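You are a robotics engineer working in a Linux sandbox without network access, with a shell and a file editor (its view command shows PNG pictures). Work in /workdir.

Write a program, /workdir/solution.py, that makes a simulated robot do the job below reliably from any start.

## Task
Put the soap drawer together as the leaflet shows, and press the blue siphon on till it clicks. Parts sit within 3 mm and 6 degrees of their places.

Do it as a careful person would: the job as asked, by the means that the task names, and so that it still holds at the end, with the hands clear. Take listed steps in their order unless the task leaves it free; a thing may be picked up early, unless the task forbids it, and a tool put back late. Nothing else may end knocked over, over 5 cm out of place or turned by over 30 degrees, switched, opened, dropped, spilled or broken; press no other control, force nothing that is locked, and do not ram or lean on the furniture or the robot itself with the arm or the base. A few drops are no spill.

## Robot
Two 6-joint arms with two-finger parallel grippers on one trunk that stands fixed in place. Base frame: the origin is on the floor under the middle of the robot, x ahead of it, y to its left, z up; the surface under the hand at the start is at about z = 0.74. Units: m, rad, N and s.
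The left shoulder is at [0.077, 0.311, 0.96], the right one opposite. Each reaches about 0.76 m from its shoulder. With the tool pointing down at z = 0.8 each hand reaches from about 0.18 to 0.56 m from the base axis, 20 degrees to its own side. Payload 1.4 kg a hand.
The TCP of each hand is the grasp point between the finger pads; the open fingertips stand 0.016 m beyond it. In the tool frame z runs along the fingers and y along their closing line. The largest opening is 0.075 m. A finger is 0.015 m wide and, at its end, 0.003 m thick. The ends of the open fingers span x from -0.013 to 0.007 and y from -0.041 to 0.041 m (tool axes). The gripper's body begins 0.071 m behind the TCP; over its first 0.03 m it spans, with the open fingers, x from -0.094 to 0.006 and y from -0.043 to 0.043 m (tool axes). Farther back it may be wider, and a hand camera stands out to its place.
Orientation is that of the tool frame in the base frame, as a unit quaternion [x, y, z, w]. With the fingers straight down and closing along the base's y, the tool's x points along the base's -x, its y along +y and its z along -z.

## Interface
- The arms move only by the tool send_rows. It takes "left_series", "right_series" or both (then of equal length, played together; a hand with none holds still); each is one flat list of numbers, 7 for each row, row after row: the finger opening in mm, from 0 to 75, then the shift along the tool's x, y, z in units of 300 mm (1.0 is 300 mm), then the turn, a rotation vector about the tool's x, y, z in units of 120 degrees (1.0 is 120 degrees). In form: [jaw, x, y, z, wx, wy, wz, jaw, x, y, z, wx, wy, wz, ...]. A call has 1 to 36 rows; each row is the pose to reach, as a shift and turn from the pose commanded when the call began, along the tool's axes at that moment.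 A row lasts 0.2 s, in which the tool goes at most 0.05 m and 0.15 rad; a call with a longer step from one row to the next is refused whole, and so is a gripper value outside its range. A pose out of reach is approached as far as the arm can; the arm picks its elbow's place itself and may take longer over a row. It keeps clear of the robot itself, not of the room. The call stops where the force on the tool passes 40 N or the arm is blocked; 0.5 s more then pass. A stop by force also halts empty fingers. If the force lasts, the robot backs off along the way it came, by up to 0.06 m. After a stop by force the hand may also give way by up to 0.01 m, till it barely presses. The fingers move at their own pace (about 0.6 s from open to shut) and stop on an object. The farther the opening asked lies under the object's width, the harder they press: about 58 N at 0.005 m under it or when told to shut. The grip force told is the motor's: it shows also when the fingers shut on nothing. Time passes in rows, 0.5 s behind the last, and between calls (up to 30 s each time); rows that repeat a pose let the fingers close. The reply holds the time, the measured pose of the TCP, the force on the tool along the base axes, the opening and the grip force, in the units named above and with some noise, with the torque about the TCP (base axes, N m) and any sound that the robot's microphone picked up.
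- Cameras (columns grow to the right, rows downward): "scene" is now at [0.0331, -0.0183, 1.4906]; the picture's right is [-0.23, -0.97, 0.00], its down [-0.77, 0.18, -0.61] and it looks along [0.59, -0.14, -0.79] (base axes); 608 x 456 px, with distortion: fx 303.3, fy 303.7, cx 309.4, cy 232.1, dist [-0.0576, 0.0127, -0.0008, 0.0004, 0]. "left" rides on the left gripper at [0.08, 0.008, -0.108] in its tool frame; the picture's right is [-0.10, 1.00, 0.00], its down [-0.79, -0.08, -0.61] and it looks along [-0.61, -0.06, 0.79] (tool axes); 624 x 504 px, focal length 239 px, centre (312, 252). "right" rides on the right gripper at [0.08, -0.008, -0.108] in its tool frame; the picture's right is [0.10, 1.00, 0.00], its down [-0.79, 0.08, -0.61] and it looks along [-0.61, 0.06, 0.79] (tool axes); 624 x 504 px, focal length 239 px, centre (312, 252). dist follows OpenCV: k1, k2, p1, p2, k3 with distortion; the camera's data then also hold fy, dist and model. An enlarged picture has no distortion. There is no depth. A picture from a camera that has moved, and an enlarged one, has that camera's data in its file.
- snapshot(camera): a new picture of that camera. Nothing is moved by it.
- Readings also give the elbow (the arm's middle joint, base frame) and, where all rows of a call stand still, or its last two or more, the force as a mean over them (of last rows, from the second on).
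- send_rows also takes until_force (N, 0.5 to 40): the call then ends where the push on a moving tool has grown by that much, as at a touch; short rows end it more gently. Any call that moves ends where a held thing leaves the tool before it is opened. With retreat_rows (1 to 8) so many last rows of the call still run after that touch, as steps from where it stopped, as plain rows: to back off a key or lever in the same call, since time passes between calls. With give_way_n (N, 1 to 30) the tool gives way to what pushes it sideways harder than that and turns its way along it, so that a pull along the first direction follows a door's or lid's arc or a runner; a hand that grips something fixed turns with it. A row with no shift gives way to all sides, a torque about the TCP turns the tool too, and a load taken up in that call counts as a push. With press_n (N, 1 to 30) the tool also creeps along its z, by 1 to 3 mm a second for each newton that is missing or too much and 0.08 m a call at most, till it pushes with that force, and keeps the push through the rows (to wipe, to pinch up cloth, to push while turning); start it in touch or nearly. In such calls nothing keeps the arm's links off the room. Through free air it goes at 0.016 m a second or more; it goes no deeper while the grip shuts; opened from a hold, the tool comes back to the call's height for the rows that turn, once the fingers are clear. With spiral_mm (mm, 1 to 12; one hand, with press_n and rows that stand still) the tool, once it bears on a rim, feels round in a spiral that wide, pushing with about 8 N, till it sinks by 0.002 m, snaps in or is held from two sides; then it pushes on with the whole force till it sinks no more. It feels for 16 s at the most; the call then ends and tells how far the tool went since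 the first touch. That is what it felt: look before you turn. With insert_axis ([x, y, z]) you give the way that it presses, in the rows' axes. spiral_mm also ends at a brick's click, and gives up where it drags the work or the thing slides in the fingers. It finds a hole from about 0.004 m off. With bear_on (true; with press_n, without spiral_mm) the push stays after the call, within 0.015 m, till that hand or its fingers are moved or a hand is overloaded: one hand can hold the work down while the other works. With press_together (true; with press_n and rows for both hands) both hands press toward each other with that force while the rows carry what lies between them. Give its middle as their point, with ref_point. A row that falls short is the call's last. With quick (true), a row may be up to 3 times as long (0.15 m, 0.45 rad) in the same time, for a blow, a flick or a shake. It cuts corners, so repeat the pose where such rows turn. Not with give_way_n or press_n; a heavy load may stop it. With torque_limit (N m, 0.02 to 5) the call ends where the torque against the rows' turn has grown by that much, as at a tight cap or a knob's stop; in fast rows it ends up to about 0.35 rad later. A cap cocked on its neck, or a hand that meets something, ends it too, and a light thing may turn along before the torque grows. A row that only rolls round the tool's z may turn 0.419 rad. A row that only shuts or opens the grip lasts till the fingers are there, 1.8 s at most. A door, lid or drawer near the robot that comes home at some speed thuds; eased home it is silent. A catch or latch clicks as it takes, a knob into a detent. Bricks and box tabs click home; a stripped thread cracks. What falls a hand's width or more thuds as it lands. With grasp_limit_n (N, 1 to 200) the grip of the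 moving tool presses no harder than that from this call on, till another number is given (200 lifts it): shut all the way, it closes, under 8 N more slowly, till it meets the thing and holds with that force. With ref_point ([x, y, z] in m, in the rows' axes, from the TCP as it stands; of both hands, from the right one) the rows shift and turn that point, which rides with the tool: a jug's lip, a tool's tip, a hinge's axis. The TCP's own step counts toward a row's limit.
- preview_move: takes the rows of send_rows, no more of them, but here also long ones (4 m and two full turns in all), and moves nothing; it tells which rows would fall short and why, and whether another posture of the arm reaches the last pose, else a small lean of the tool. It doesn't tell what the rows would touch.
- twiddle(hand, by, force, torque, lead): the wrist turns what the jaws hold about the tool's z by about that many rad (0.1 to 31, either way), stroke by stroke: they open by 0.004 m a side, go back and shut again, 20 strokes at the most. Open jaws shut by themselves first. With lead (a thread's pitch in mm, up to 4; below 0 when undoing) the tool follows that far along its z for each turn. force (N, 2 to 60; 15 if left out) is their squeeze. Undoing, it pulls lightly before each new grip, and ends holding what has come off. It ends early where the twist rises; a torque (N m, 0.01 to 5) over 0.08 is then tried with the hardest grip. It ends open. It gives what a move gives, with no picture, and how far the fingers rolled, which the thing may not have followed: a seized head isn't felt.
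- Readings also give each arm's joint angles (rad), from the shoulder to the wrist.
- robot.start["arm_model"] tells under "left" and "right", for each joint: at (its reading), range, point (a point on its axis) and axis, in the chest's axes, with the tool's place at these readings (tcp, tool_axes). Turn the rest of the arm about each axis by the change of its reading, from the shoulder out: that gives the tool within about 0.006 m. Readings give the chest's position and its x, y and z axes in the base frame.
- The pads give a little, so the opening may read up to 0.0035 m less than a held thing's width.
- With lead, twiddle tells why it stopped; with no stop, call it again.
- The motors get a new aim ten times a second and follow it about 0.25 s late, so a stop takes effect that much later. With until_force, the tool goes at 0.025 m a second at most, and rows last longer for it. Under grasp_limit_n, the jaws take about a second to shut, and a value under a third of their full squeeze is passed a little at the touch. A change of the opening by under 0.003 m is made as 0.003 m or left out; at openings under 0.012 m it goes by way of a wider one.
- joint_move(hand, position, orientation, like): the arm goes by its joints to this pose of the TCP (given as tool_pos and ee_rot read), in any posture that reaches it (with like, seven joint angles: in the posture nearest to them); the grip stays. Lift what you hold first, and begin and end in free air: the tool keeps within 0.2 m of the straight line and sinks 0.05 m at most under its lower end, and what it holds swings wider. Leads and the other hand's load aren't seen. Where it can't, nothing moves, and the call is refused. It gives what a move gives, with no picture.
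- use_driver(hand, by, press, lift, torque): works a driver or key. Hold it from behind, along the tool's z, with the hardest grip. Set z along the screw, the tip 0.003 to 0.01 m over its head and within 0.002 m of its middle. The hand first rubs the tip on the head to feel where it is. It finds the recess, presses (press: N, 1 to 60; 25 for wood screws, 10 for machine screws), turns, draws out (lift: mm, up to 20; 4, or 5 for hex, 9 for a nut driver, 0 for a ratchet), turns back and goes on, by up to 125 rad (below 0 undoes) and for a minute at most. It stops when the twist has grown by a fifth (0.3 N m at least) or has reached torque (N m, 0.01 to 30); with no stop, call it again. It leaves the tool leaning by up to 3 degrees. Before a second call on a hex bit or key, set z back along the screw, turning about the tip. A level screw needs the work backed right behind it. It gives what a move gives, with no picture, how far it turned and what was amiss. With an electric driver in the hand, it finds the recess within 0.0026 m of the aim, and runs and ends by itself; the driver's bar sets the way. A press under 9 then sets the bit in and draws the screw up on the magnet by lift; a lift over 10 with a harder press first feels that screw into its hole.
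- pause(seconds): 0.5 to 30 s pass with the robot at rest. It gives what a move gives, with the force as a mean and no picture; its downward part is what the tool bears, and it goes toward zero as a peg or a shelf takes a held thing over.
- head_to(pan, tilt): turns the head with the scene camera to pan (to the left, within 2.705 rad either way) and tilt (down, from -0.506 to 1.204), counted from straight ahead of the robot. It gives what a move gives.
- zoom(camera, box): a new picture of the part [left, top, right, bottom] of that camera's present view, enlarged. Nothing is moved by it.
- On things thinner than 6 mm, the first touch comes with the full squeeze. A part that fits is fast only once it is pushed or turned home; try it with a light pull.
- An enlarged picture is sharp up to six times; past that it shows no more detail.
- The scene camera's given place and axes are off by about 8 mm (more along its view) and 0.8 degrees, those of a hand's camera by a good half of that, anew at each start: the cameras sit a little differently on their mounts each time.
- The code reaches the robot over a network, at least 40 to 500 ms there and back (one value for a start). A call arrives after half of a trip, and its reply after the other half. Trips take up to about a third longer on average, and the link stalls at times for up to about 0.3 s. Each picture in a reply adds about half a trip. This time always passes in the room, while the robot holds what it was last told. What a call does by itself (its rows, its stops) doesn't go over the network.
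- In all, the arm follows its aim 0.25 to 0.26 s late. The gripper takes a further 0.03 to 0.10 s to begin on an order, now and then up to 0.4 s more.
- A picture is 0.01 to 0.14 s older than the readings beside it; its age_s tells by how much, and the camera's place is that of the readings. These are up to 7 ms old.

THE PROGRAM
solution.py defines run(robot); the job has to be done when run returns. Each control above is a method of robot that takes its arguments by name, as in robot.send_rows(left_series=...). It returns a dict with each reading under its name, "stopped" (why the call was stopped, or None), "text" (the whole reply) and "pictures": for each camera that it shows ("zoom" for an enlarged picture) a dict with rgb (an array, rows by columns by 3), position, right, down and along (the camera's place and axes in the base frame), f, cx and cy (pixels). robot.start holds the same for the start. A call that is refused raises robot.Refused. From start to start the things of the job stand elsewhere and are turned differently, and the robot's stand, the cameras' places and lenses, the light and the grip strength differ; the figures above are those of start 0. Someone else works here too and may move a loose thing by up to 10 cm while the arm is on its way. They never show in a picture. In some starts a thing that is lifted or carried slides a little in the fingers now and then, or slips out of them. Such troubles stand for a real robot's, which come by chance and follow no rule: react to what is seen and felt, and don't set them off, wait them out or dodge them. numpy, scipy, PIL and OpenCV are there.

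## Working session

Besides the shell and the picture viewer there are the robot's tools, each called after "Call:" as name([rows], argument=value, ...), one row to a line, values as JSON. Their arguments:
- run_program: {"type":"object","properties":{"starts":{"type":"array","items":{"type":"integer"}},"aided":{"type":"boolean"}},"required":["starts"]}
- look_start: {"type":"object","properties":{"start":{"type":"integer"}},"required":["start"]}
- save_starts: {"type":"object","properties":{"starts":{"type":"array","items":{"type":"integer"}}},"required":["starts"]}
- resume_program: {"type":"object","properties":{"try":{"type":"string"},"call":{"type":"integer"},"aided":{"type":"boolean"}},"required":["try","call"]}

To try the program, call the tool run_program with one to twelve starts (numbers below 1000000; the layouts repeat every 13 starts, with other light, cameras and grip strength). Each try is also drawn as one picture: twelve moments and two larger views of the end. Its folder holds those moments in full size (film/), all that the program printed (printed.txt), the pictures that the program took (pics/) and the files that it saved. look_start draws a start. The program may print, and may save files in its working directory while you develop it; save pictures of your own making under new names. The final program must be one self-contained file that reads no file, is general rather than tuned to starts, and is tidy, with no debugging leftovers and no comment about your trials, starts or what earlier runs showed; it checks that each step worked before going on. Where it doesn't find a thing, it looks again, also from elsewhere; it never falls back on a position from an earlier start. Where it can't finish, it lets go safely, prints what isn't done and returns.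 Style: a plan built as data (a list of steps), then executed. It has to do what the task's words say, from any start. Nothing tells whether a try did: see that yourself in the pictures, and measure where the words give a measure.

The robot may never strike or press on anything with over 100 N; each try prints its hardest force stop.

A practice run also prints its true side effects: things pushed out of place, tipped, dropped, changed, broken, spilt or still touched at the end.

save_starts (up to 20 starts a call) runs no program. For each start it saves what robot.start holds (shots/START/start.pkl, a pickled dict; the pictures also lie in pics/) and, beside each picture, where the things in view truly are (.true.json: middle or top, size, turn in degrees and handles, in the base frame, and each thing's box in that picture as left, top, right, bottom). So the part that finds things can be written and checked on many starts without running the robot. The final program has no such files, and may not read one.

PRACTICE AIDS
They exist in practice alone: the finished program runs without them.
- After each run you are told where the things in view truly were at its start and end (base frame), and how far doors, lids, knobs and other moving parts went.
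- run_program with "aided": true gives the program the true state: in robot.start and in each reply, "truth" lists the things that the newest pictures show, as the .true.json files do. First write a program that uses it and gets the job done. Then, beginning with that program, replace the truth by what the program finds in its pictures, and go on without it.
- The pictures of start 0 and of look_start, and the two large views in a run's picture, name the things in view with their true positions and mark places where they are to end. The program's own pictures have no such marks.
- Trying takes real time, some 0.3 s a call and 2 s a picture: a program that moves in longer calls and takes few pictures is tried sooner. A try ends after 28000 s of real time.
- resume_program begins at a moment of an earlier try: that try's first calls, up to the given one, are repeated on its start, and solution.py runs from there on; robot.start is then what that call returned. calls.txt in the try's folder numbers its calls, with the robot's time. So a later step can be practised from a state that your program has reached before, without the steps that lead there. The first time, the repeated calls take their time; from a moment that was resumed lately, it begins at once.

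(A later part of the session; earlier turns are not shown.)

```bash
cd /workdir/dev; wc -l p*.py; cat build.sh; cat p1*.py
```

```text
   174 p1_geometry.py
    77 p2_models.py
   194 p3_vision.py
   345 p4_things.py
   226 p5_arm.py
   475 p6_bench.py
   278 p7_plan.py
   308 p8_job.py
  2077 total
#!/bin/bash
cd /workdir/dev; cat p1_*.py p2_*.py p3_*.py p4_*.py p5_*.py p6_*.py p7_*.py p8_*.py > ../solution.py
[ "$1" = final ] || cat hook.py >> ../solution.py
[ "$1" = drops ] && cat drops.py >> ../solution.py
python -m py_compile ../solution.py && wc -l ../solution.py
python smoke.py; python -m pyflakes ../solution.py 2>/dev/null | head
"""Puts the soap drawer together: gauge, divider, siphon, cover, front.

Every part is a small solid model that is fitted to the edges in the camera
pictures. The fits steer the hands, since the arms' own readings are only
good to a centimetre. A search over grips and resting places finds a way for
each part to its seat, moving the tray first where a seat is out of reach.
"""
import contextlib
import functools
import itertools
import re
from collections import namedtuple

import cv2
import numpy as np
from scipy.spatial import ConvexHull
from scipy.spatial.transform import Rotation

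MM = 0.001
DEG = np.pi / 180
FORWARD, LEFT, UP = np.eye(3)
inv = np.linalg.inv
norm = np.linalg.norm


class Trouble(Exception):
    """A step did not go as planned."""


# ---------------------------------------------------------------- poses

def turn(vector):
    return Rotation.from_rotvec(vector).as_matrix()


def turn_of(matrix):
    return Rotation.from_matrix(matrix).as_rotvec()


def pose(rotation=np.eye(3), position=(0, 0, 0)):
    T = np.eye(4)
    T[:3, :3], T[:3, 3] = rotation, position
    return T


def shift(x=0.0, y=0.0, z=0.0):
    return pose(position=(x, y, z))


def spin(x=0.0, y=0.0, z=0.0):
    return pose(turn([x, y, z]))


def lifted(T, height):
    return shift(z=height) @ T


def nudged(T, delta):
    """T shifted by delta[:3] and turned about its own origin by delta[3:], in the outer axes."""
    return pose(turn(delta[3:]) @ T[:3, :3], T[:3, 3] + delta[:3])


def gap(T, goal):
    """The nudge that takes T to goal."""
    return np.r_[goal[:3, 3] - T[:3, 3], turn_of(goal[:3, :3] @ T[:3, :3].T)]


def place(T, points):
    """Points taken into the outer axes by one pose or by each of many."""
    moved = np.asarray(points) @ np.swapaxes(T[..., :3, :3], -1, -2)
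    return moved + (T[..., None, :3, 3] if np.ndim(points) > 1 else T[..., :3, 3])


def unit(v):
    return v / (norm(v, axis=-1, keepdims=True) + 1e-12)


def dot(a, b):
    return (a * b).sum(-1)


# ---------------------------------------------------------------- solid models

class Shape:
    """A union of coloured convex solids, each given by its corner points in mm."""

    def __init__(self, solids, crease=35 * DEG):
        planes, colours, edges, corners, self.first = [], [], [], [], []
        for points, colour in solids:
            points = np.asarray(points, float) * MM
            hull = ConvexHull(points)
            faces, face_of = np.unique(hull.equations.round(7), axis=0, return_inverse=True)
            face_of = face_of.ravel()
            self.first.append(sum(map(len, planes)))
            planes.append(faces)
            colours.append(colour)
            corners.append(points[hull.vertices])
            for i, k in np.ndindex(*hull.neighbors.shape):
                j = hull.neighbors[i, k]
                if i < j and face_of[i] != face_of[j]:
                    a, b = points[np.delete(hull.simplices[i], k)]
                    edges.append([a, b, hull.equations[i, :3], hull.equations[j, :3]])
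        self.planes = np.vstack(planes).astype(np.float32)
        self.solid_of = np.repeat(np.arange(len(planes)), [len(p) for p in planes])
        self.colours = np.array(colours, float)
        self.edges = np.array(edges)
        self.sharp = dot(self.edges[:, 2], self.edges[:, 3]) < np.cos(crease)
        self.corners = np.vstack(corners)
        self.low, self.high = self.corners.min(0), self.corners.max(0)
        self.middle = (self.low + self.high) / 2
        self.radius = norm(self.corners - self.middle, axis=1).max()

    def cast(self, origin, rays):
        """Distance, face normal and colour where unit rays from origin first meet the shape."""
        depth = np.full(len(rays), np.inf)
        normal, colour = np.zeros((2, len(rays), 3))
        near = np.flatnonzero(norm(np.cross(rays, self.middle - origin), axis=1) < self.radius)
        if len(near):
            slope = self.planes[:, :3] @ rays[near].T.astype(np.float32) + np.float32(1e-12)
            t = -(self.planes @ np.r_[origin, 1].astype(np.float32))[:, None] / slope
            entering = np.where(slope < 0, t, -np.inf)
            enter = np.maximum.reduceat(entering, self.first)
            leave = np.minimum.reduceat(np.where(slope > 0, t, np.inf), self.first)
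            enter = np.where((enter < leave) & (enter > 0), enter, np.inf)
            solid = enter.argmin(0)
            face = np.where(self.solid_of[:, None] == solid, entering, -np.inf).argmax(0)
            depth[near], normal[near], colour[near] = enter.min(0), self.planes[face, :3], self.colours[solid]
        return depth, normal, colour

    def distance(self, points):
        """How far points lie outside the shape (a lower bound; below zero inside)."""
        outside = self.planes[:, :3] @ points.T + self.planes[:, 3:]
        return np.maximum.reduceat(outside, self.first).min(0)

    def outline(self, eye):
        """End points of the edges that show from eye as an outline or a crease."""
        a, _, n1, n2 = self.edges.transpose(1, 0, 2)
        one, other = dot(eye - a, n1) > 0, dot(eye - a, n2) > 0
        shown = (one != other) | (one & other & self.sharp)
        return self.edges[shown, 0], self.edges[shown, 1]

    def dots(self):
        """Points spread along all edges."""
        points = np.vstack([np.linspace(a, b, int(norm(b - a) / 0.006) + 2) for a, b in self.edges[:, :2]])
        return points[np.unique((points / 0.002).round(), axis=0, return_index=True)[1]]

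    def touches(self, T, other, margin):
        """Whether this shape, at pose T in the other's axes, comes within margin of the other."""
        if norm(place(T, self.middle) - other.middle) > self.radius + other.radius + margin:
            return False
        for solid, points in ((other, place(T, self.dots)), (self, place(inv(T), other.dots))):
            points = points[((points > solid.low - margin) & (points < solid.high + margin)).all(1)]
            if len(points) and solid.distance(points).min() < margin:
                return True
        return False


def box(x, y, z):
    return np.array(list(itertools.product(x, y, z)), float)


def rounded(x, y, z, r, steps=2):
    """A box whose edges are rounded with radius r."""
    ways = unit(box(*[np.arange(steps)] * 3)[1:])
    middle, half = np.mean([x, y, z], 1), np.ptp([x, y, z], axis=1) / 2
    return np.vstack([middle + sign * (half - r + r * ways) for sign in box(*[(-1, 1)] * 3)])


def barrel(x, y, rings, sides=24):
    """An upright round solid from rings of (radius, height)."""
    a = np.arange(sides) * 2 * np.pi / sides
    return np.vstack([np.c_[x + r * np.cos(a), y + r * np.sin(a), np.full(sides, z)] for r, z in rings])
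```

```bash
cd /workdir/dev; cat p2*.py p3*.py
```

```text
# ---------------------------------------------------------------- the parts (mm)

WOOD, WHITE, SHADED, BLUE = (150, 105, 72), (205, 202, 195), (135, 133, 128), (60, 125, 195)
GREEN, GREY, DARK, PALE, BLACK = (90, 170, 120), (125, 125, 133), (85, 82, 92), (205, 155, 112), (50, 48, 46)

GAUGE_X, DIVIDER_X, PEG_X, BAY_Y = 50, 0, -40, 29.25


def tray_shape():
    """x runs from the T-rail to the back; the gauge's bay is at +y, the siphon's at -y."""
    solids = [rounded((-120, 120), (y - 1.55, y + 1.55), (0, 55), 0.8) for y in (-58.5, 0, 58.5)]
    solids += [rounded((x - 1.55, x + 1.55), (-57, 57), (0, 55), 0.8) for x in (-118.4, 118.4)]
    for x, bay in ((GAUGE_X, 1), (DIVIDER_X, -1)):
        for y, side in itertools.product(bay * np.array([(1.5, 5.5), (53, 57)]), (-1, 1)):
            solids.append(np.vstack([box(x + side * np.array([1.8, 5]), y, (3, 48)),
                                     box(x + side * np.array([3.3, 5]), y, [54])]))
    solids += [box((-117, -6.5), y, (42.5, 45.5)) for y in ((-4.5, -1.5), (-57, -54))]
    solids.append(barrel(PEG_X, -BAY_Y, [(5, 3), (5, 35), (4, 36)], 16))
    solids.append(box((-123.7, -120), (-18, 18), (1, 50.2)))
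    solids.append(np.vstack([box((-127.7, -123.7), (-28, 28), (1, 44.5)), box((-127, -124.4), (-26, 26), [50.2])]))
    floor = box((-119, 119), (-59, 59), (0, 3))
    return Shape([(s, WHITE) for s in solids] + [(floor, SHADED)], crease=40 * DEG)


def plate_shape(colour, tab):
    """The gauge or the divider, upright, with a tab of some width on top."""
    return Shape([(box((-1.5, 1.5), (-27.2, 27.2), (0, 50.3)), colour),
                  (box((-1.5, 1.5), (-tab / 2, tab / 2), (50.3, 74)), colour)])


def cover_shape():
    """A thin plate with the siphon's hole at +x and a fin to hold it by."""
    a = np.arange(17) * np.pi / 8
    ring = np.c_[np.cos(a), np.sin(a)]
    square = 27 * ring / abs(ring).max(1, keepdims=True)
    solids = [box(x, (-27, 27), (0, 2)) for x in ((-55, -6), (48, 55))]
    for k in range(16):
        solids.append([(x + 21, y, z) for x, y in [*(10 * ring[k:k + 2]), *square[k:k + 2]] for z in (0, 2)])
    solids.append(rounded((-39.2, -8.8), (-3, 3), (0.1, 23.7), 1))
    return Shape([(s, BLUE) for s in solids], crease=60 * DEG)


def front_shape():
    """Upright, with the channel for the T-rail on its +x side."""
    solids = [rounded((-7, 7), (-72, 72), (0, 78.2), 3.3)]
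    solids += [box((7, 14.8), y, (0.5, 56.5)) for y in ((-35.7, -21), (21, 35.7))]
    solids.append(box((7, 14.8), (-21, 21), (51, 56.5)))
    return Shape([(s, DARK) for s in solids], crease=60 * DEG)


def siphon_shape():
    """Upright, with its bore at the bottom."""
    return Shape([(barrel(0, 0, [(9, 0), (9, 66.5), (7.5, 68)], 32), BLUE)], crease=40 * DEG)


def block_shape():
    solids = [box((-57.8, 57.8), (-34, 34), (0, 8))]
    solids += [box((x - 4, x + 4), (-34, 34), (8, 26)) for x in (-37, -23, 23, 37)]
    return Shape([(s, PALE) for s in solids])


@functools.cache
def hand_shape(opening, tips_only=False):
    """The gripper in the tool's axes: its bare fingertips, or all of it with a margin that grows toward the wrist."""
    sections = ((16.4, -5.8, 4.8, 2.9), (10, -13, 7, 2.3), (-11.65, -28, 5.6, 7.5), (-42, -44, 5.8, 20),
                (-58, -92, 6, 24), (-72, -92, 6, 24))
    margins = np.zeros(6) if tips_only else (1.2, 1.5, 2.5, 4, 6, 6)
    solids = []
    for side in (-1, 1):
        cuts = [box((x0 - m, x1 + m), side * (opening / 2 + np.array([0.34 - 0.1 * m, thick + m])), [z + m])
                for (z, x0, x1, thick), m in zip(sections, margins)]
        solids += [np.vstack(cuts[:3]), np.vstack(cuts[2:4])] + ([] if tips_only else [np.vstack(cuts[3:])])
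    if not tips_only:
        solids += [box((-101, 11), (-52, 52), (-105, -65)), barrel(-44, 0, [(42, -105), (42, -210)], 8),
                   box((64, 110), (-28, 28), (-142, -94))]
    return Shape([(s, BLACK) for s in solids], crease=np.pi)

# ---------------------------------------------------------------- fitting models to pictures

class Frame:
    """A pose in the room, or in its parent's axes, and the shape that stands there."""

    def __init__(self, name, shape=None, local=None, parent=None):
        self.name, self.shape, self.local, self.parent = name, shape, local, parent

    @property
    def T(self):
        return self.local if self.parent is None else self.parent.T @ self.local

    def rides_on(self, other):
        return self is other or (self.parent is not None and self.parent.rides_on(other))

    def attach(self, parent):
        self.local = self.T if parent is None else inv(parent.T) @ self.T
        self.parent = parent


class View:
    """An undistorted picture taken by a camera frame."""

    def __init__(self, picture, camera):
        self.camera, self.rgb = camera, picture["rgb"]
        self.f, self.centre = picture["f"], np.array([picture["cx"], picture["cy"]]) - 0.5
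        self.size = np.array(self.rgb.shape[1::-1])
        if "dist" in picture:
            seen = np.array([[self.f, 0, self.centre[0]], [0, picture["fy"], self.centre[1]], [0, 0, 1]])
            plain = seen.copy()
            plain[1, 1] = self.f
            self.rgb = cv2.undistort(self.rgb, seen, np.array(picture["dist"], float), None, plain)
        self.smooth = cv2.GaussianBlur(self.rgb.astype(np.float32), (0, 0), 0.7)

    def pixels(self, points):
        local = place(inv(self.camera.T), points)
        return self.f * local[..., :2] / np.maximum(local[..., 2:], 0.01) + self.centre

    def rays(self, pixels):
        local = np.concatenate([(pixels - self.centre) / self.f, np.ones_like(pixels[..., :1])], -1)
        return unit(local) @ self.camera.T[:3, :3].T

    def on_level(self, pixels, height):
        """The points at this height that the pixels show."""
        eye, rays = self.camera.T[:3, 3], self.rays(np.asarray(pixels, float))
        return eye + rays * (height - eye[2]) / np.minimum(rays[..., 2:], -0.05)

    def inside(self, pixels, margin=0):
        return ((pixels > margin) & (pixels < self.size - 1 - margin)).all(-1)

    def read(self, pixels):
        grid = pixels.reshape(len(pixels), -1, 2).astype(np.float32)
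        values = cv2.remap(self.smooth, grid, None, cv2.INTER_LINEAR, borderMode=cv2.BORDER_REPLICATE)
        return values.reshape(pixels.shape[:-1] + (3,))


# Differences of hue count for more than differences of brightness, which shadows also make.
HUE_WEIGHT = 2.5 * np.eye(3) - 1.5 * np.full((3, 3), 1 / 3)


def render(view, pixels, bodies):
    """Depth, expected colour and index of the body (-1: the table) at some pixels."""
    eye, rays = view.camera.T[:3, 3], view.rays(pixels)
    depth, which = np.full(len(rays), np.inf), np.full(len(rays), -1)
    colour = np.tile(np.array(WOOD, float), (len(rays), 1))
    for index, body in enumerate(bodies):
        T = body.T
        d, normal, paint = body.shape.cast(place(inv(T), eye), rays @ T[:3, :3])
        nearer = d < depth
        light = 0.66 + 0.34 * (normal[nearer] @ T[2, :3])[:, None]
        depth[nearer], which[nearer], colour[nearer] = d[nearer], index, paint[nearer] * light
    return depth, colour, which


class Probe:
    """The visible edges of one body in one view, and the picture's steps in colour across them."""

    def __init__(self, view, body, bodies, reach, count=320):
        self.view, self.body = view, body
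        eye, T = view.camera.T[:3, 3], body.T
        a, b = (place(T, ends) for ends in body.shape.outline(place(inv(T), eye)))
        length = np.minimum(norm(view.pixels(b) - view.pixels(a), axis=1), 1500)
        total = np.r_[0, np.cumsum(length)]
        marks = np.arange(1, total[-1], max(4, total[-1] / (4 * count)))
        edge = np.searchsorted(total, marks) - 1
        points = a[edge] + (b - a)[edge] * ((marks - total[edge]) / length[edge])[:, None]
        pixels = view.pixels(points)
        along = unit(view.pixels(points + 1e-4 * unit(b - a)[edge]) - pixels)
        keep = view.inside(pixels, 4)
        points, pixels, along = points[keep], pixels[keep], along[keep]
        across = along[:, ::-1] * [-1, 1]

        far = norm(points - eye, axis=1)
        aside = np.maximum(0.5, 0.3 * MM * view.f / far)[:, None]
        (d1, c1, w1), (d2, c2, w2) = (render(view, pixels + s * aside * across, bodies) for s in (-1, 1))
        step = (c2 - c1) @ HUE_WEIGHT / (c1 + c2).mean(1, keepdims=True) * 2
        own, slack = bodies.index(body), 3 * MM if len(body.shape.first) > 1 else 15 * MM
        keep = ((w1 == own) & (abs(d1 - far) < slack)) | ((w2 == own) & (abs(d2 - far) < slack))
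        keep &= (np.minimum(d1, d2) > far - slack) & (norm(step, axis=1) > 0.15)
        keep = np.flatnonzero(keep)
        keep = keep[np.linspace(0, len(keep) - 1, min(count, len(keep))).astype(int)]
        self.points, self.pixels, self.across = points[keep], pixels[keep], across[keep]
        self.noise = np.hypot(0.5, 0.2 * MM * view.f / far[keep])
        self.offsets, self.strength = np.zeros((2, len(keep), 4))
        greys = [np.ptp(c[keep], axis=1) < 0.1 * c[keep, 2] for c in (c1, c2)]
        tinted = [c[keep, 2] > c[keep, 0] for c in (c1, c2)]
        if len(keep):
            self.search(along[keep], step[keep], greys[0] & greys[1] & (tinted[0] | tinted[1]), reach)

    def search(self, along, step, either_way, reach):
        """Finds the four best steps of the expected kind on each point's line across the edge.

        either_way: points at which the glossy grey plate may look lighter or darker than what is beside it.
        """
        ks = np.arange(-reach - 2, reach + 3)
        line = self.pixels[:, None] + ks[:, None] * self.across[:, None]
        colour = sum(self.view.read(line + t * along[:, None]) for t in (-2, 0, 2)) / 3
        level = cv2.blur(colour.mean(2), (5, 1))[:, 1:-1] + 12
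        rise = (colour[:, 2:] - colour[:, :-2]) @ HUE_WEIGHT / level[..., None]
        response = dot(rise, unit(step)[:, None])
        response[either_way] = abs(response[either_way])
        before, at, after = response[:, :-2], response[:, 1:-1], response[:, 2:]
        alike = np.clip(at / (norm(rise[:, 1:-1], axis=2) + 1e-6), 0, 1)
        enough = 0.05 + 0.14 * np.minimum(norm(step, axis=1, keepdims=True), 2)
        strength = at ** 2 / (at ** 2 + enough ** 2) * np.minimum(1, 1.3 * alike)
        strength *= (at > before) & (at >= after) & (at > 0.04) & self.view.inside(line[:, 2:-2], 1)
        offsets = ks[2:-2] + 0.5 * (before - after) / np.minimum(before - 2 * at + after, -1e-6)
        best = np.argsort(-strength, 1)[:, :4]
        self.strength = np.take_along_axis(strength, best, 1)
        self.offsets = np.clip(np.take_along_axis(offsets, best, 1), -reach, reach)

    def slopes(self, frame):
        """How many pixels each point moves across its edge for a nudge of frame."""
        sign = int(self.body.rides_on(frame)) - int(self.view.camera.rides_on(frame))
        camera = self.view.camera.T
        local = place(inv(camera), self.points)
        push = np.c_[self.across, -dot(self.across, local[:, :2]) / local[:, 2]] * self.view.f / local[:, 2:]
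        push = sign * push @ camera[:3, :3].T
        return np.c_[push, np.cross(self.points - frame.T[:3, 3], push)]

    def agreement(self):
        """For each point, from 0 to 1, how well the picture bears it out."""
        close = np.exp(-0.5 * (self.offsets / (2 * self.noise[:, None])) ** 2)
        return (np.minimum(1, 1.5 * self.strength) * close).max(1, initial=0)


def spread(metres, degrees):
    """Standard deviations of a pose: shifts along, then turns about, the three axes."""
    return np.r_[np.broadcast_to(metres, 3), np.broadcast_to(degrees, 3) * DEG]


def fit(sights, bodies, free, reaches=(16, 6, 4), guesses=48):
    """Moves the free frames so that the bodies' edges lie on those in the pictures.

    sights: (view, body) pairs to compare. bodies: all that can hide them.
    free: {frame: spread, in its parent's axes}. Returns {body: (agreement, number of points)}.
    """
    rng = np.random.default_rng(0)
    frames = list(free)
    sigma = np.concatenate([free[frame] for frame in frames])
    begin = [frame.local.copy() for frame in frames]
    for reach in reaches:
        probes = [Probe(view, body, bodies, reach) for view, body in sights]
        columns = []
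        for frame in frames:
            axes = np.eye(3) if frame.parent is None else frame.parent.T[:3, :3]
            columns.append(np.vstack([p.slopes(frame) for p in probes]) @ np.kron(np.eye(2), axes))
        J = np.hstack(columns) * sigma
        offsets, strength, noise = (np.concatenate([getattr(p, key) for p in probes]).astype(np.float32)
                                    for key in ("offsets", "strength", "noise"))
        if len(J) < 10:
            break
        home = np.concatenate([gap(frame.local, T) for frame, T in zip(frames, begin)]) / sigma
        tries = np.zeros((guesses if reach > 8 else 1, len(sigma)))
        tries[1:] = rng.normal(size=tries[1:].shape)
        tries *= np.minimum(1, 0.5 * reach / ((tries @ J.T).std(1) + abs((tries @ J.T).mean(1)) + 1e-6))[:, None]
        for width in np.geomspace(0.3 * reach, 0.7, 9):
            blur = np.hypot(width, noise)
            miss = offsets - (tries @ J.T).astype(np.float32)[..., None]
            pull = strength * np.exp(-0.5 * (miss / blur[:, None]) ** 2)
            mass = pull.sum(2)
            aim = (pull * offsets).sum(2) / (mass + 1e-9)
            weight = mass / (mass + 0.3) / (4 * blur ** 2)
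            stiff = (J.T * weight[:, None]) @ J + np.eye(len(sigma))
            tries = np.linalg.solve(stiff, ((weight * aim) @ J + home)[..., None])[..., 0]
        best = tries[np.argmax(pull.max(2).sum(1) - 2 * ((tries - home) ** 2).sum(1))]
        for frame, delta in zip(frames, (best * sigma).reshape(-1, 6)):
            frame.local = nudged(frame.local, delta)
    marks = {body: [] for _, body in sights}
    for view, body in sights:
        marks[body].extend(Probe(view, body, bodies, 5).agreement())
    return {body: (np.sum(m) / (len(m) + 3), len(m)) for body, m in marks.items()}
```

```bash
cd /workdir/dev; cat p4*.py
```

```text
# ---------------------------------------------------------------- finding the things

TABLE = 0.74
AS_IS, HALF_TURN, FLAT = np.eye(4), spin(z=np.pi), spin(y=np.pi / 2)
LEANS = range(-50, 51, 10)

# take and hold are tool poses in a thing's axes: where the open hand comes down, and where it is once it has shut.
# Between the two, the hand is sent lower by press, to bring the fingertips to the table, and then on, level, by slide.
Grip = namedtuple("Grip", "take hold width opening cost press slide", defaults=(0.0, 0.0))


def pinches(point, closing, leans, width, cost=0.0, room=20):
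    """Grips with the fingertips at a point (mm), leaning from above (or from +x) about the closing line by degrees."""
    grips = []
    for y, lean in itertools.product((closing, -closing), leans):
        z = turn(closing * lean * DEG) @ -(FORWARD if closing[2] else UP)
        T = pose(np.c_[np.cross(y, z), y, z], np.array(point) * MM) @ shift(z=-0.01)
        grips.append(Grip(T, T, width, min(75, width + room), cost))
    return grips


def turned_grip(grip, T):
    return grip._replace(take=T @ grip.take, hold=T @ grip.hold)


def skimming(grips, floor, press=0.0):
    """Grips for a thing that lies with +x up, moved so that the fingertips just clear a floor (mm)."""
    def moved(grip):
        corners = hand_shape(round(grip.opening)).corners
        T = shift(x=(floor + 0.2) * MM - place(grip.hold, corners[corners[:, 2] > 0])[:, 0].min()) @ grip.hold
        return grip._replace(take=T, hold=T, press=press)

    return [moved(grip) for grip in grips]


def swivelled(grips, up):
    """Grips for far things: the hand comes down askew, and its fingers swivel the thing into line as they shut."""
    askew = []
    for grip, angle in itertools.product(grips, (-54, -45, -25, 25, 45, 54)):
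        pivot = place(grip.hold, (0, 0, 0.003))
        take = shift(*pivot) @ spin(*np.array(up) * angle * DEG) @ shift(*-pivot) @ grip.hold
        askew.append(grip._replace(take=take, opening=75, cost=2.5 + abs(angle) / 20))
    return askew


def scooping(grips, floor, slide=0.03):
    """Grips for a thing that lies with -x up over a floor (mm): one fingertip slides in under its overhanging edge."""
    def tilted(grip):
        ahead, corners = grip.hold[:3, 2], hand_shape(75).corners
        T = spin(*np.cross(ahead, FORWARD) * 26 * DEG) @ grip.hold
        tip = max(place(T, corners[corners[:, 2] > 0]), key=lambda point: point[0])
        move = ahead * ((place(grip.hold, (0, 0, 0.0135 - slide)) - tip) @ ahead)
        move[0] = (floor - 0.2) * MM - tip[0]
        return grip._replace(take=shift(*move) @ T, opening=75, cost=3, press=0.004, slide=slide)

    return [tilted(grip) for grip in grips]


class Thing(Frame):
    """A loose thing: its model, its colour, the ways in which it can rest on the table and be held.

    tilts: ways to let it go from which it tips into a rest. alike: turns that leave it the same.
    flips: half turns that leave only its outline the same.
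    mark: (dark points, points beside them, normal) of a patch that tells which way round it is.
    berth: (thing, pose in it) where it may sit. slanted: it lies neither there nor at rest on the table.
    seated: it has been brought home to its place in the drawer.
    """

    def __init__(self, name, shape, hue, grips=(), rests=(AS_IS,), tilts=(), alike=(AS_IS,), flips=(), mark=None):
        super().__init__(name, shape)
        self.hue, self.grips, self.alike, self.flips, self.mark = hue, grips, np.array(alike), flips, mark
        self.rests, self.tilts = ([lifted(T, TABLE - place(T, shape.corners)[:, 2].min()) for T in turns]
                                  for turns in (rests, tilts))
        self.evidence, self.doubts, self.berth = 0.0, 0, None
        self.slanted, self.seated, self.dropped_at = False, False, None

    @property
    def known(self):
        return self.local is not None and getattr(self.parent, "known", True)

    @property
    def middle(self):
        return place(self.T, self.shape.middle)

    @property
    def corners(self):
        return place(self.T, self.shape.corners)

    def flip(self, T):
        """The one of its flips that is most nearly about the vertical at this pose."""
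        return max(self.flips, key=lambda flip: (T @ flip)[2, :3] @ T[2, :3])

    def settled(self):
        """The pose at rest on the table that is nearest to the present one."""
        turned = self.T @ self.alike
        rest, k = max(itertools.product(self.rests, range(len(turned))), key=lambda r: r[0][2, :3] @ turned[r[1], 2, :3])
        R = turned[k, :3, :3] @ rest[:3, :3].T
        T = spin(z=np.arctan2(R[1, 0] - R[0, 1], R[0, 0] + R[1, 1])) @ rest
        return shift(*(self.middle - place(T, self.shape.middle))[:2]) @ T @ inv(self.alike[k])


def make_tray():
    grips = [grip for y in (-29, 29) for grip in pinches((118.5, y, 42), FORWARD, (-45, -25, 0, 25, 45), 3, 0.4)]
    for x, y in itertools.product((-95, -22, 22, 95), (-58.5, 0, 58.5)):
        ledge = x < 0 and y <= 0
        point = x, y + ledge * (1.5 if y else -1.5), 42
        grips += pinches(point, LEFT, (-45, -25, 0, 25, 45), 3 + 3 * ledge, 3 * np.hypot(x, y) * MM)
    return Thing("tray", tray_shape(), "white", grips, flips=[HALF_TURN])


def make_plate(name, colour, hue, tab):
    """A plate is held by its faces; only where it has fallen flat, by its edges."""
    grips = pinches((0, 0, 58), FORWARD, LEANS, 3) + pinches((0, 0, 64), FORWARD, (-90, -65, 65, 90), 3, 1.5, 12)
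    for y, z, leans in ((-18, 41, (0, 30, 45, 60, 90)), (-18, 25, (60, 90, 120)), (-18, 9, (90, 120, 150, 180)),
                        (0, 9, (160, 180, 200))):
        grips += pinches((0, y, z), FORWARD, leans, 3, 1.5, 12)
    grips += pinches((0, 0, 66), LEFT, (0, 25), tab, 1.5, 10)
    edges = pinches((0, 0, 61), LEFT, (45, 50, 70, 90), tab, 1.5, 14)
    edges += pinches((0, 0, 30), LEFT, (50, 70, 90, 110, 130), 54.4, 2, 14)
    for side in (-1, 1):
        edges += pinches((0, side * (15 + tab / 4), 25), UP, side * np.array((-15, 0, 25, 45)), 50.3, 2, 12)
    rests = FLAT, spin(x=np.pi / 2)
    return Thing(name, plate_shape(colour, tab), hue, grips + skimming(edges, -1.5, 0.004), rests, alike=(AS_IS, HALF_TURN))


def make_cover():
    grips = pinches((-24, 0, 12.5), LEFT, LEANS, 6) + pinches((-24, 0, 12.5), FORWARD, LEANS, 30, 1.5, 14)
    grips += pinches((40, 0, 2), LEFT, (-40, 0, 40), 54, 3, 12)
    grips += pinches((-40, 0, 2), LEFT, (40, 0, -40, -110, -120, -140, -160, 170), 54, 3, 12)
    on_its_back, raised = spin(y=161.2 * DEG), [spin(y=slope * DEG) for slope in (50, 60)]
    return Thing("cover", cover_shape(), "blue", grips, (AS_IS, on_its_back), raised, flips=[HALF_TURN])


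def make_front():
    grips = [grip for y, lean in itertools.product((-25, 0, 25), LEANS)
             for grip in pinches((0, y, 69 + min(3, abs(lean) / 10)), FORWARD, [lean], 14, 0.03 * abs(y), 24)]
    grips += swivelled(pinches((0, 0, 71), FORWARD, (-64, -55, -45, 45, 55, 64), 14), UP)
    ends = [grip for side in (-1, 1)
            for grip in pinches((0, -61 * side, 66), FORWARD, side * np.array((30, 50, 64)), 14, 2, 24)]
    grips += ends + scooping(ends + pinches((0, 0, 68), FORWARD, (-30, -15, 0, 15, 30), 14), 14.8)
    grips += skimming([grip for y in (-28.35, 28.35)
                       for grip in pinches((0, y, 37), LEFT, (40, 45, 52, 70, 90, 110, 130), 14.7, 1.5, 16)], 7)
    bar = [box([-7], (-35, -15, 15, 35), z) * MM for z in ((17, 24), (36, 43))] + [-FORWARD]
    flips = HALF_TURN, lifted(spin(x=np.pi), 0.0782)
    return Thing("front", front_shape(), "dark", grips, (AS_IS, inv(FLAT), FLAT), flips=flips, mark=bar)


def make_siphon():
    grips = pinches((0, 0, 54), LEFT, (0, 10, 20), 18, 0, 16) + pinches((-1.7, 0, 50), LEFT, (-45, -50, -56, -62), 18)
    grips += pinches((-1.7, 0, 34), LEFT, range(-45, -136, -15), 18) + pinches((0.5, 0, 34), UP, (-15, 0, 15), 68, 4)
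    grips += pinches((0, 0, 59), LEFT, (0, -30, -60, -90), 18, 2, 8)
    grips += pinches((0, 0, 9), LEFT, (-90, -120, -150, 180), 18, 2, 8)
    grips += swivelled(pinches((-1.7, 0, 34), LEFT, (-45, -135), 18), FORWARD)
    ring = barrel(0, 0, [(MM, 0)], 12)
    return Thing("siphon", siphon_shape(), "blue", grips, (FLAT, AS_IS), alike=[spin(z=a * DEG) for a in range(0, 360, 15)],
                 flips=[lifted(spin(x=np.pi), 0.068)], mark=(2.5 * ring, 7.4 * ring, -UP))


def make_things():
    things = [make_tray(), Thing("block", block_shape(), None), make_plate("gauge", GREEN, "green", 23.8),
              make_plate("divider", GREY, "grey", 35.8), make_cover(), make_front(), make_siphon()]
    things = {thing.name: thing for thing in things}
    for name, x in (("gauge", -0.03), ("divider", 0.03)):
        things[name].parent, things[name].local = things[name].berth = things["block"], shift(x, 0, 0.008)
    return things


def hue_masks(view, tray=None):
    """For each kind of colour, which pixels have it. The table's wood sets the white balance.

    tray: a coarse mask of the tray, inside which only its tint tells the grey plate from shaded white.
    """
    sample = view.smooth[::6, ::6].reshape(-1, 3)
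    wood = sample[sample[:, 0] > 1.45 * sample[:, 2] + 5]
    wood = np.median(wood, 0) if len(wood) else np.array(WOOD)
    logs = np.log((view.smooth + 6) / (wood + 6) * (np.array(WOOD) + 6)).astype(np.float32)
    light = logs.mean(2) - np.log(np.array(WOOD) + 6).mean()
    kinds = np.log(np.array([WOOD, (128, 128, 126), (85, 125, 175), (100, 150, 115)]) + 6).astype(np.float32)
    kinds -= kinds.mean(1, keepdims=True)
    kind = (logs @ kinds.T - 0.5 * dot(kinds, kinds)).argmax(2)
    plain = kind == 1
    grey, dark = plain & (abs(light) < 0.5), plain & (light < 0.1)
    if tray is not None and tray.any():
        tray = cv2.resize(cv2.dilate(tray.astype(np.uint8), np.ones((3, 3))), tuple(view.size)) > 0
        tint = cv2.GaussianBlur(logs[..., 2] - logs[..., :2].mean(2), (0, 0), 2)
        tinted = plain & (tint > np.median(tint[tray]) + 0.05)
        grey, dark = np.where(tray, tinted, grey), np.where(tray, tinted & dark, dark)
    return {"blue": kind == 2, "green": kind == 3, "white": plain & (light > -0.2), "grey": grey, "dark": dark}


def outline_match(view, mask, corners):
    """How well the outlines of many sets of corner points fill the mask and end where it ends."""
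    pixels = view.pixels(corners).astype(np.float32)
    ways = barrel(0, 0, [(1, 0)], 12)[:, :2].astype(np.float32)
    rim = np.take_along_axis(pixels, (pixels @ ways.T).argmax(1)[..., None], 1)
    after = np.roll(rim, -1, 1)
    middle = rim.mean(1, keepdims=True)
    weight = np.tile(norm(after - rim, axis=2), 3)
    outward = np.tile(unit((after - rim)[..., ::-1] * [1, -1]), (1, 3, 1))
    rim = np.hstack([rim + k * (after - rim) for k in (0.17, 0.5, 0.83)])

    def share(spots):
        values = cv2.remap(mask, spots.astype(np.float32), None, cv2.INTER_LINEAR, borderValue=0.5)
        return dot(values, weight) / (weight.sum(1) + 1e-6)

    filled = (share(middle + 0.85 * (rim - middle)) + share(middle + 0.45 * (rim - middle))) / 2
    return filled - share(rim + (2 + 0.06 * norm(rim - middle, axis=2).mean(1)[:, None, None]) * outward)


def guess_poses(view, thing, riders, others, count=2):
    """The poses on the table at which a thing and what rides on it best match the colours in a view."""
    masks, hidden = hue_masks(view), np.zeros(view.rgb.shape[:2], np.uint8)
    for other in others:
        if other.hue:
            cv2.fillConvexPoly(hidden, cv2.convexHull(view.pixels(other.corners).astype(np.int32)), 1)
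    parts = []
    for part in [thing] if thing.hue else riders:
        mask = masks[part.hue].astype(np.float32)
        mask[(hidden > 0) & ((mask < 1) | (part.hue != "green"))] = 0.5
        hull = part.shape.corners[ConvexHull(part.shape.corners).vertices]
        hull = hull[np.unique((hull / 0.004).round(), axis=0, return_index=True)[1]]
        parts.append((cv2.GaussianBlur(mask, (0, 0), 1), hull if part is thing else place(part.local, hull)))
    if not parts:
        return []
    step = max(0.003, np.sort(np.ptp(parts[0][1], axis=0))[1] / 12)
    yaws = np.array([spin(z=a) for a in np.arange(0, 360, 7.5) * DEG])
    poses = []
    for rest in thing.rests:
        middle = place(rest, (parts[0][1].min(0) + parts[0][1].max(0)) / 2)
        spots = np.stack(np.meshgrid(np.arange(0.18, 0.8, step), np.arange(-0.55, 0.55, step), middle[2:]), -1)[:, :, 0]
        spots = spots[cv2.remap(parts[0][0], view.pixels(spots).astype(np.float32), None, cv2.INTER_LINEAR) > 0.55]
        spots = spots[::len(spots) // 1200 + 1]
        turned = np.tile(yaws @ shift(*-middle) @ rest, (len(spots), 1, 1, 1))
        turned[..., :3, 3] += spots[:, None]
        poses.append(turned.reshape(-1, 4, 4))
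    poses = np.vstack(poses)
    if not len(poses):
        return []
    score = np.concatenate([np.mean([outline_match(view, mask, place(some, hull)) for mask, hull in parts], 0)
                            for some in np.array_split(poses, len(poses) // 4000 + 1)])
    best = []
    while len(best) < count and score.max() > max(0.25, 0.6 * best[0][0] if best else 0):
        k = score.argmax()
        best.append((score[k], poses[k]))
        apart = norm(place(poses, thing.shape.middle) - place(poses[k], thing.shape.middle), axis=1)
        score[(apart < 0.3 * thing.shape.radius) & (abs(dot(poses[:, :3, :3].swapaxes(1, 2), poses[k, :3, :3].T)).sum(1) > 2.8)] = 0
    return best


def stray_patches(view, hue, bodies):
    """On a coarse grid of pixels: the grid, the depth, where a hue is unexplained, and where known bodies explain it."""
    grid = np.stack(np.meshgrid(*(np.arange(1.5, size, 4) for size in view.size)), -1)
    depth, _, which = (a.reshape(grid.shape[:2] + a.shape[1:]) for a in render(view, grid.reshape(-1, 2), bodies))
    akin = ("grey", "dark") if hue in ("grey", "dark") else (hue,)
    taken = np.isin(which, [k for k, body in enumerate(bodies) if getattr(body, "hue", hue) in akin])
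    patch = hue_masks(view, which == 0)[hue][1::4, 1::4]
    patch &= cv2.dilate(taken.astype(np.uint8), np.ones((3, 3))) == 0
    return grid, depth, cv2.morphologyEx(patch.astype(np.uint8), cv2.MORPH_OPEN, np.ones((2, 2))) > 0, taken


def stray_spots(views, hue, bodies, count=2):
    """Places just over the table at which all views show a hue that nothing known explains."""
    spots = box(np.arange(0.24, 0.8, 0.008), np.arange(-0.48, 0.48, 0.008), TABLE + np.array([0.004, 0.025, 0.05]))
    shares = []
    for view in views:
        patch = cv2.blur(stray_patches(view, hue, bodies)[2].astype(np.float32), (5, 5))
        shares.append(cv2.remap(patch, (view.pixels(spots).reshape(-1, 3, 2) / 4).astype(np.float32), None, cv2.INTER_LINEAR))
    score, best = np.min(shares, 0).ravel() + 0.1 * np.max(shares, 0).ravel(), []
    while len(best) < count and score.max() > 0.08:
        best.append(spots[score.argmax()])
        score[norm(spots - best[-1], axis=1) < 0.12] = 0
    return best


def guess_slanted(views, thing, bodies, rng, count=5):
    """Poses at any slant, near where a thing fell, that best cover the unexplained patches of its colour."""
    ways = barrel(0, 0, [(1, 0)], 12)[:, :2]
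    hull = thing.shape.corners[ConvexHull(thing.shape.corners).vertices]
    hull = hull[np.unique((hull / 0.004).round(), axis=0, return_index=True)[1]]
    skin = thing.shape.dots[rng.choice(len(thing.shape.dots), 40)]
    skin = np.vstack([skin, (skin + thing.shape.middle) / 2])[:60]
    clues, seeds = [], []
    for view in views:
        grid, depth, patch, taken = stray_patches(view, thing.hue, bodies)
        patch &= norm((view.on_level(grid, TABLE + 0.03) - thing.dropped_at)[..., :2], axis=2) < 0.16
        away = cv2.distanceTransform((~patch & ~taken).astype(np.uint8), cv2.DIST_L2, 3).clip(0, 1000) * 4
        scale = view.f / norm(view.camera.T[:3, 3] - thing.dropped_at)
        spots = grid[patch][rng.permutation(patch.sum())[:100]]
        clues.append((view, depth, away / scale, spots @ ways.T, scale, patch.sum() * 16 / scale ** 2))
        seeds += [view.on_level(spots, TABLE + height) for height in (0.01, 0.03, 0.05, 0.07)]
    seeds = np.vstack(seeds)
    if not len(seeds):
        return []

    def merit(poses, blur):
        corners, points, total = place(poses, hull), place(poses, skin), 0
        for view, depth, away, spots, scale, area in clues:
            reach = (view.pixels(corners) @ ways.T).max(1)
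            if len(spots):
                outside = (spots - reach[:, None]).max(2) / scale
                total = total + area * np.clip(1 - outside / blur, 0, 1).mean(1)
            column, row = np.moveaxis(np.clip(view.pixels(points) / 4, 0, np.array(depth.shape[::-1]) - 1).astype(int), -1, 0)
            shown = norm(points - view.camera.T[:3, 3], axis=2) < depth[row, column] + MM
            size = np.prod(np.sort(reach[:, :6] + reach[:, 6:], 1)[:, [0, -1]], 1) / scale ** 2
            total = total - 1.5 * size * (shown * np.minimum(1, away[row, column] / blur)).mean(1)
        return total - 0.2 * np.maximum(0, TABLE - corners[..., 2].min(1))

    def poses_of(turns, middles):
        poses = np.tile(np.eye(4), (len(middles), 1, 1))
        poses[:, :3, :3] = turns.as_matrix()
        poses[:, :3, 3] = middles - turns.apply(thing.shape.middle)
        return poses

    turns = Rotation.from_quat(rng.normal(size=(6000, 4)))
    middles = seeds[rng.choice(len(seeds), 6000)] + rng.normal(0, 0.008, (6000, 3))
    best = np.argsort(-merit(poses_of(turns, middles), 0.01))[:40]
    for size in np.geomspace(1, 0.08, 22):
        family = np.repeat(best, 30)
        jitter = rng.normal(0, size, (len(family), 6)) * spread(0.006, 14) * (np.arange(len(family)) % 30 > 0)[:, None]
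        turns, middles = Rotation.from_rotvec(jitter[:, 3:]) * turns[family], middles[family] + jitter[:, :3]
        merits = merit(poses_of(turns, middles), 0.0015 + 0.008 * size)
        best = merits.reshape(-1, 30).argmax(1) + np.arange(0, len(family), 30)
    guesses = []
    for T in poses_of(turns, middles)[best[np.argsort(-merits[best])]]:
        if all(norm(place(T, hull)[:, None] - place(other, hull), axis=2).min(1).max() > 0.006 for other in guesses):
            guesses.append(T)
    return guesses[:count]


def mark_evidence(view, thing, bodies):
    """Above zero where the view shows that the thing is the right way round, below where it is flipped."""
    dark, beside, normal = thing.mark
    total = 0.0
    for sign, T in ((1, thing.T), (-1, thing.T @ thing.flip(thing.T))):
        points = place(T, np.vstack([dark, beside]))
        sight = view.camera.T[:3, 3] - points
        pixels, facing = view.pixels(points), unit(sight[0]) @ T[:3, :3] @ normal
        clear = render(view, pixels, bodies)[0] > norm(sight, axis=1) - 0.04
        if facing > 0.3 and view.inside(pixels, 2).all() and clear.all():
            light = view.read(pixels).mean(1) + 4
            contrast = np.log(np.median(light[len(dark):]) / np.median(light[:len(dark)]))
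            total += sign * (facing - 0.3) / 0.6 * np.clip((contrast - 0.2) / 0.15, -1, 1)
    return total
```

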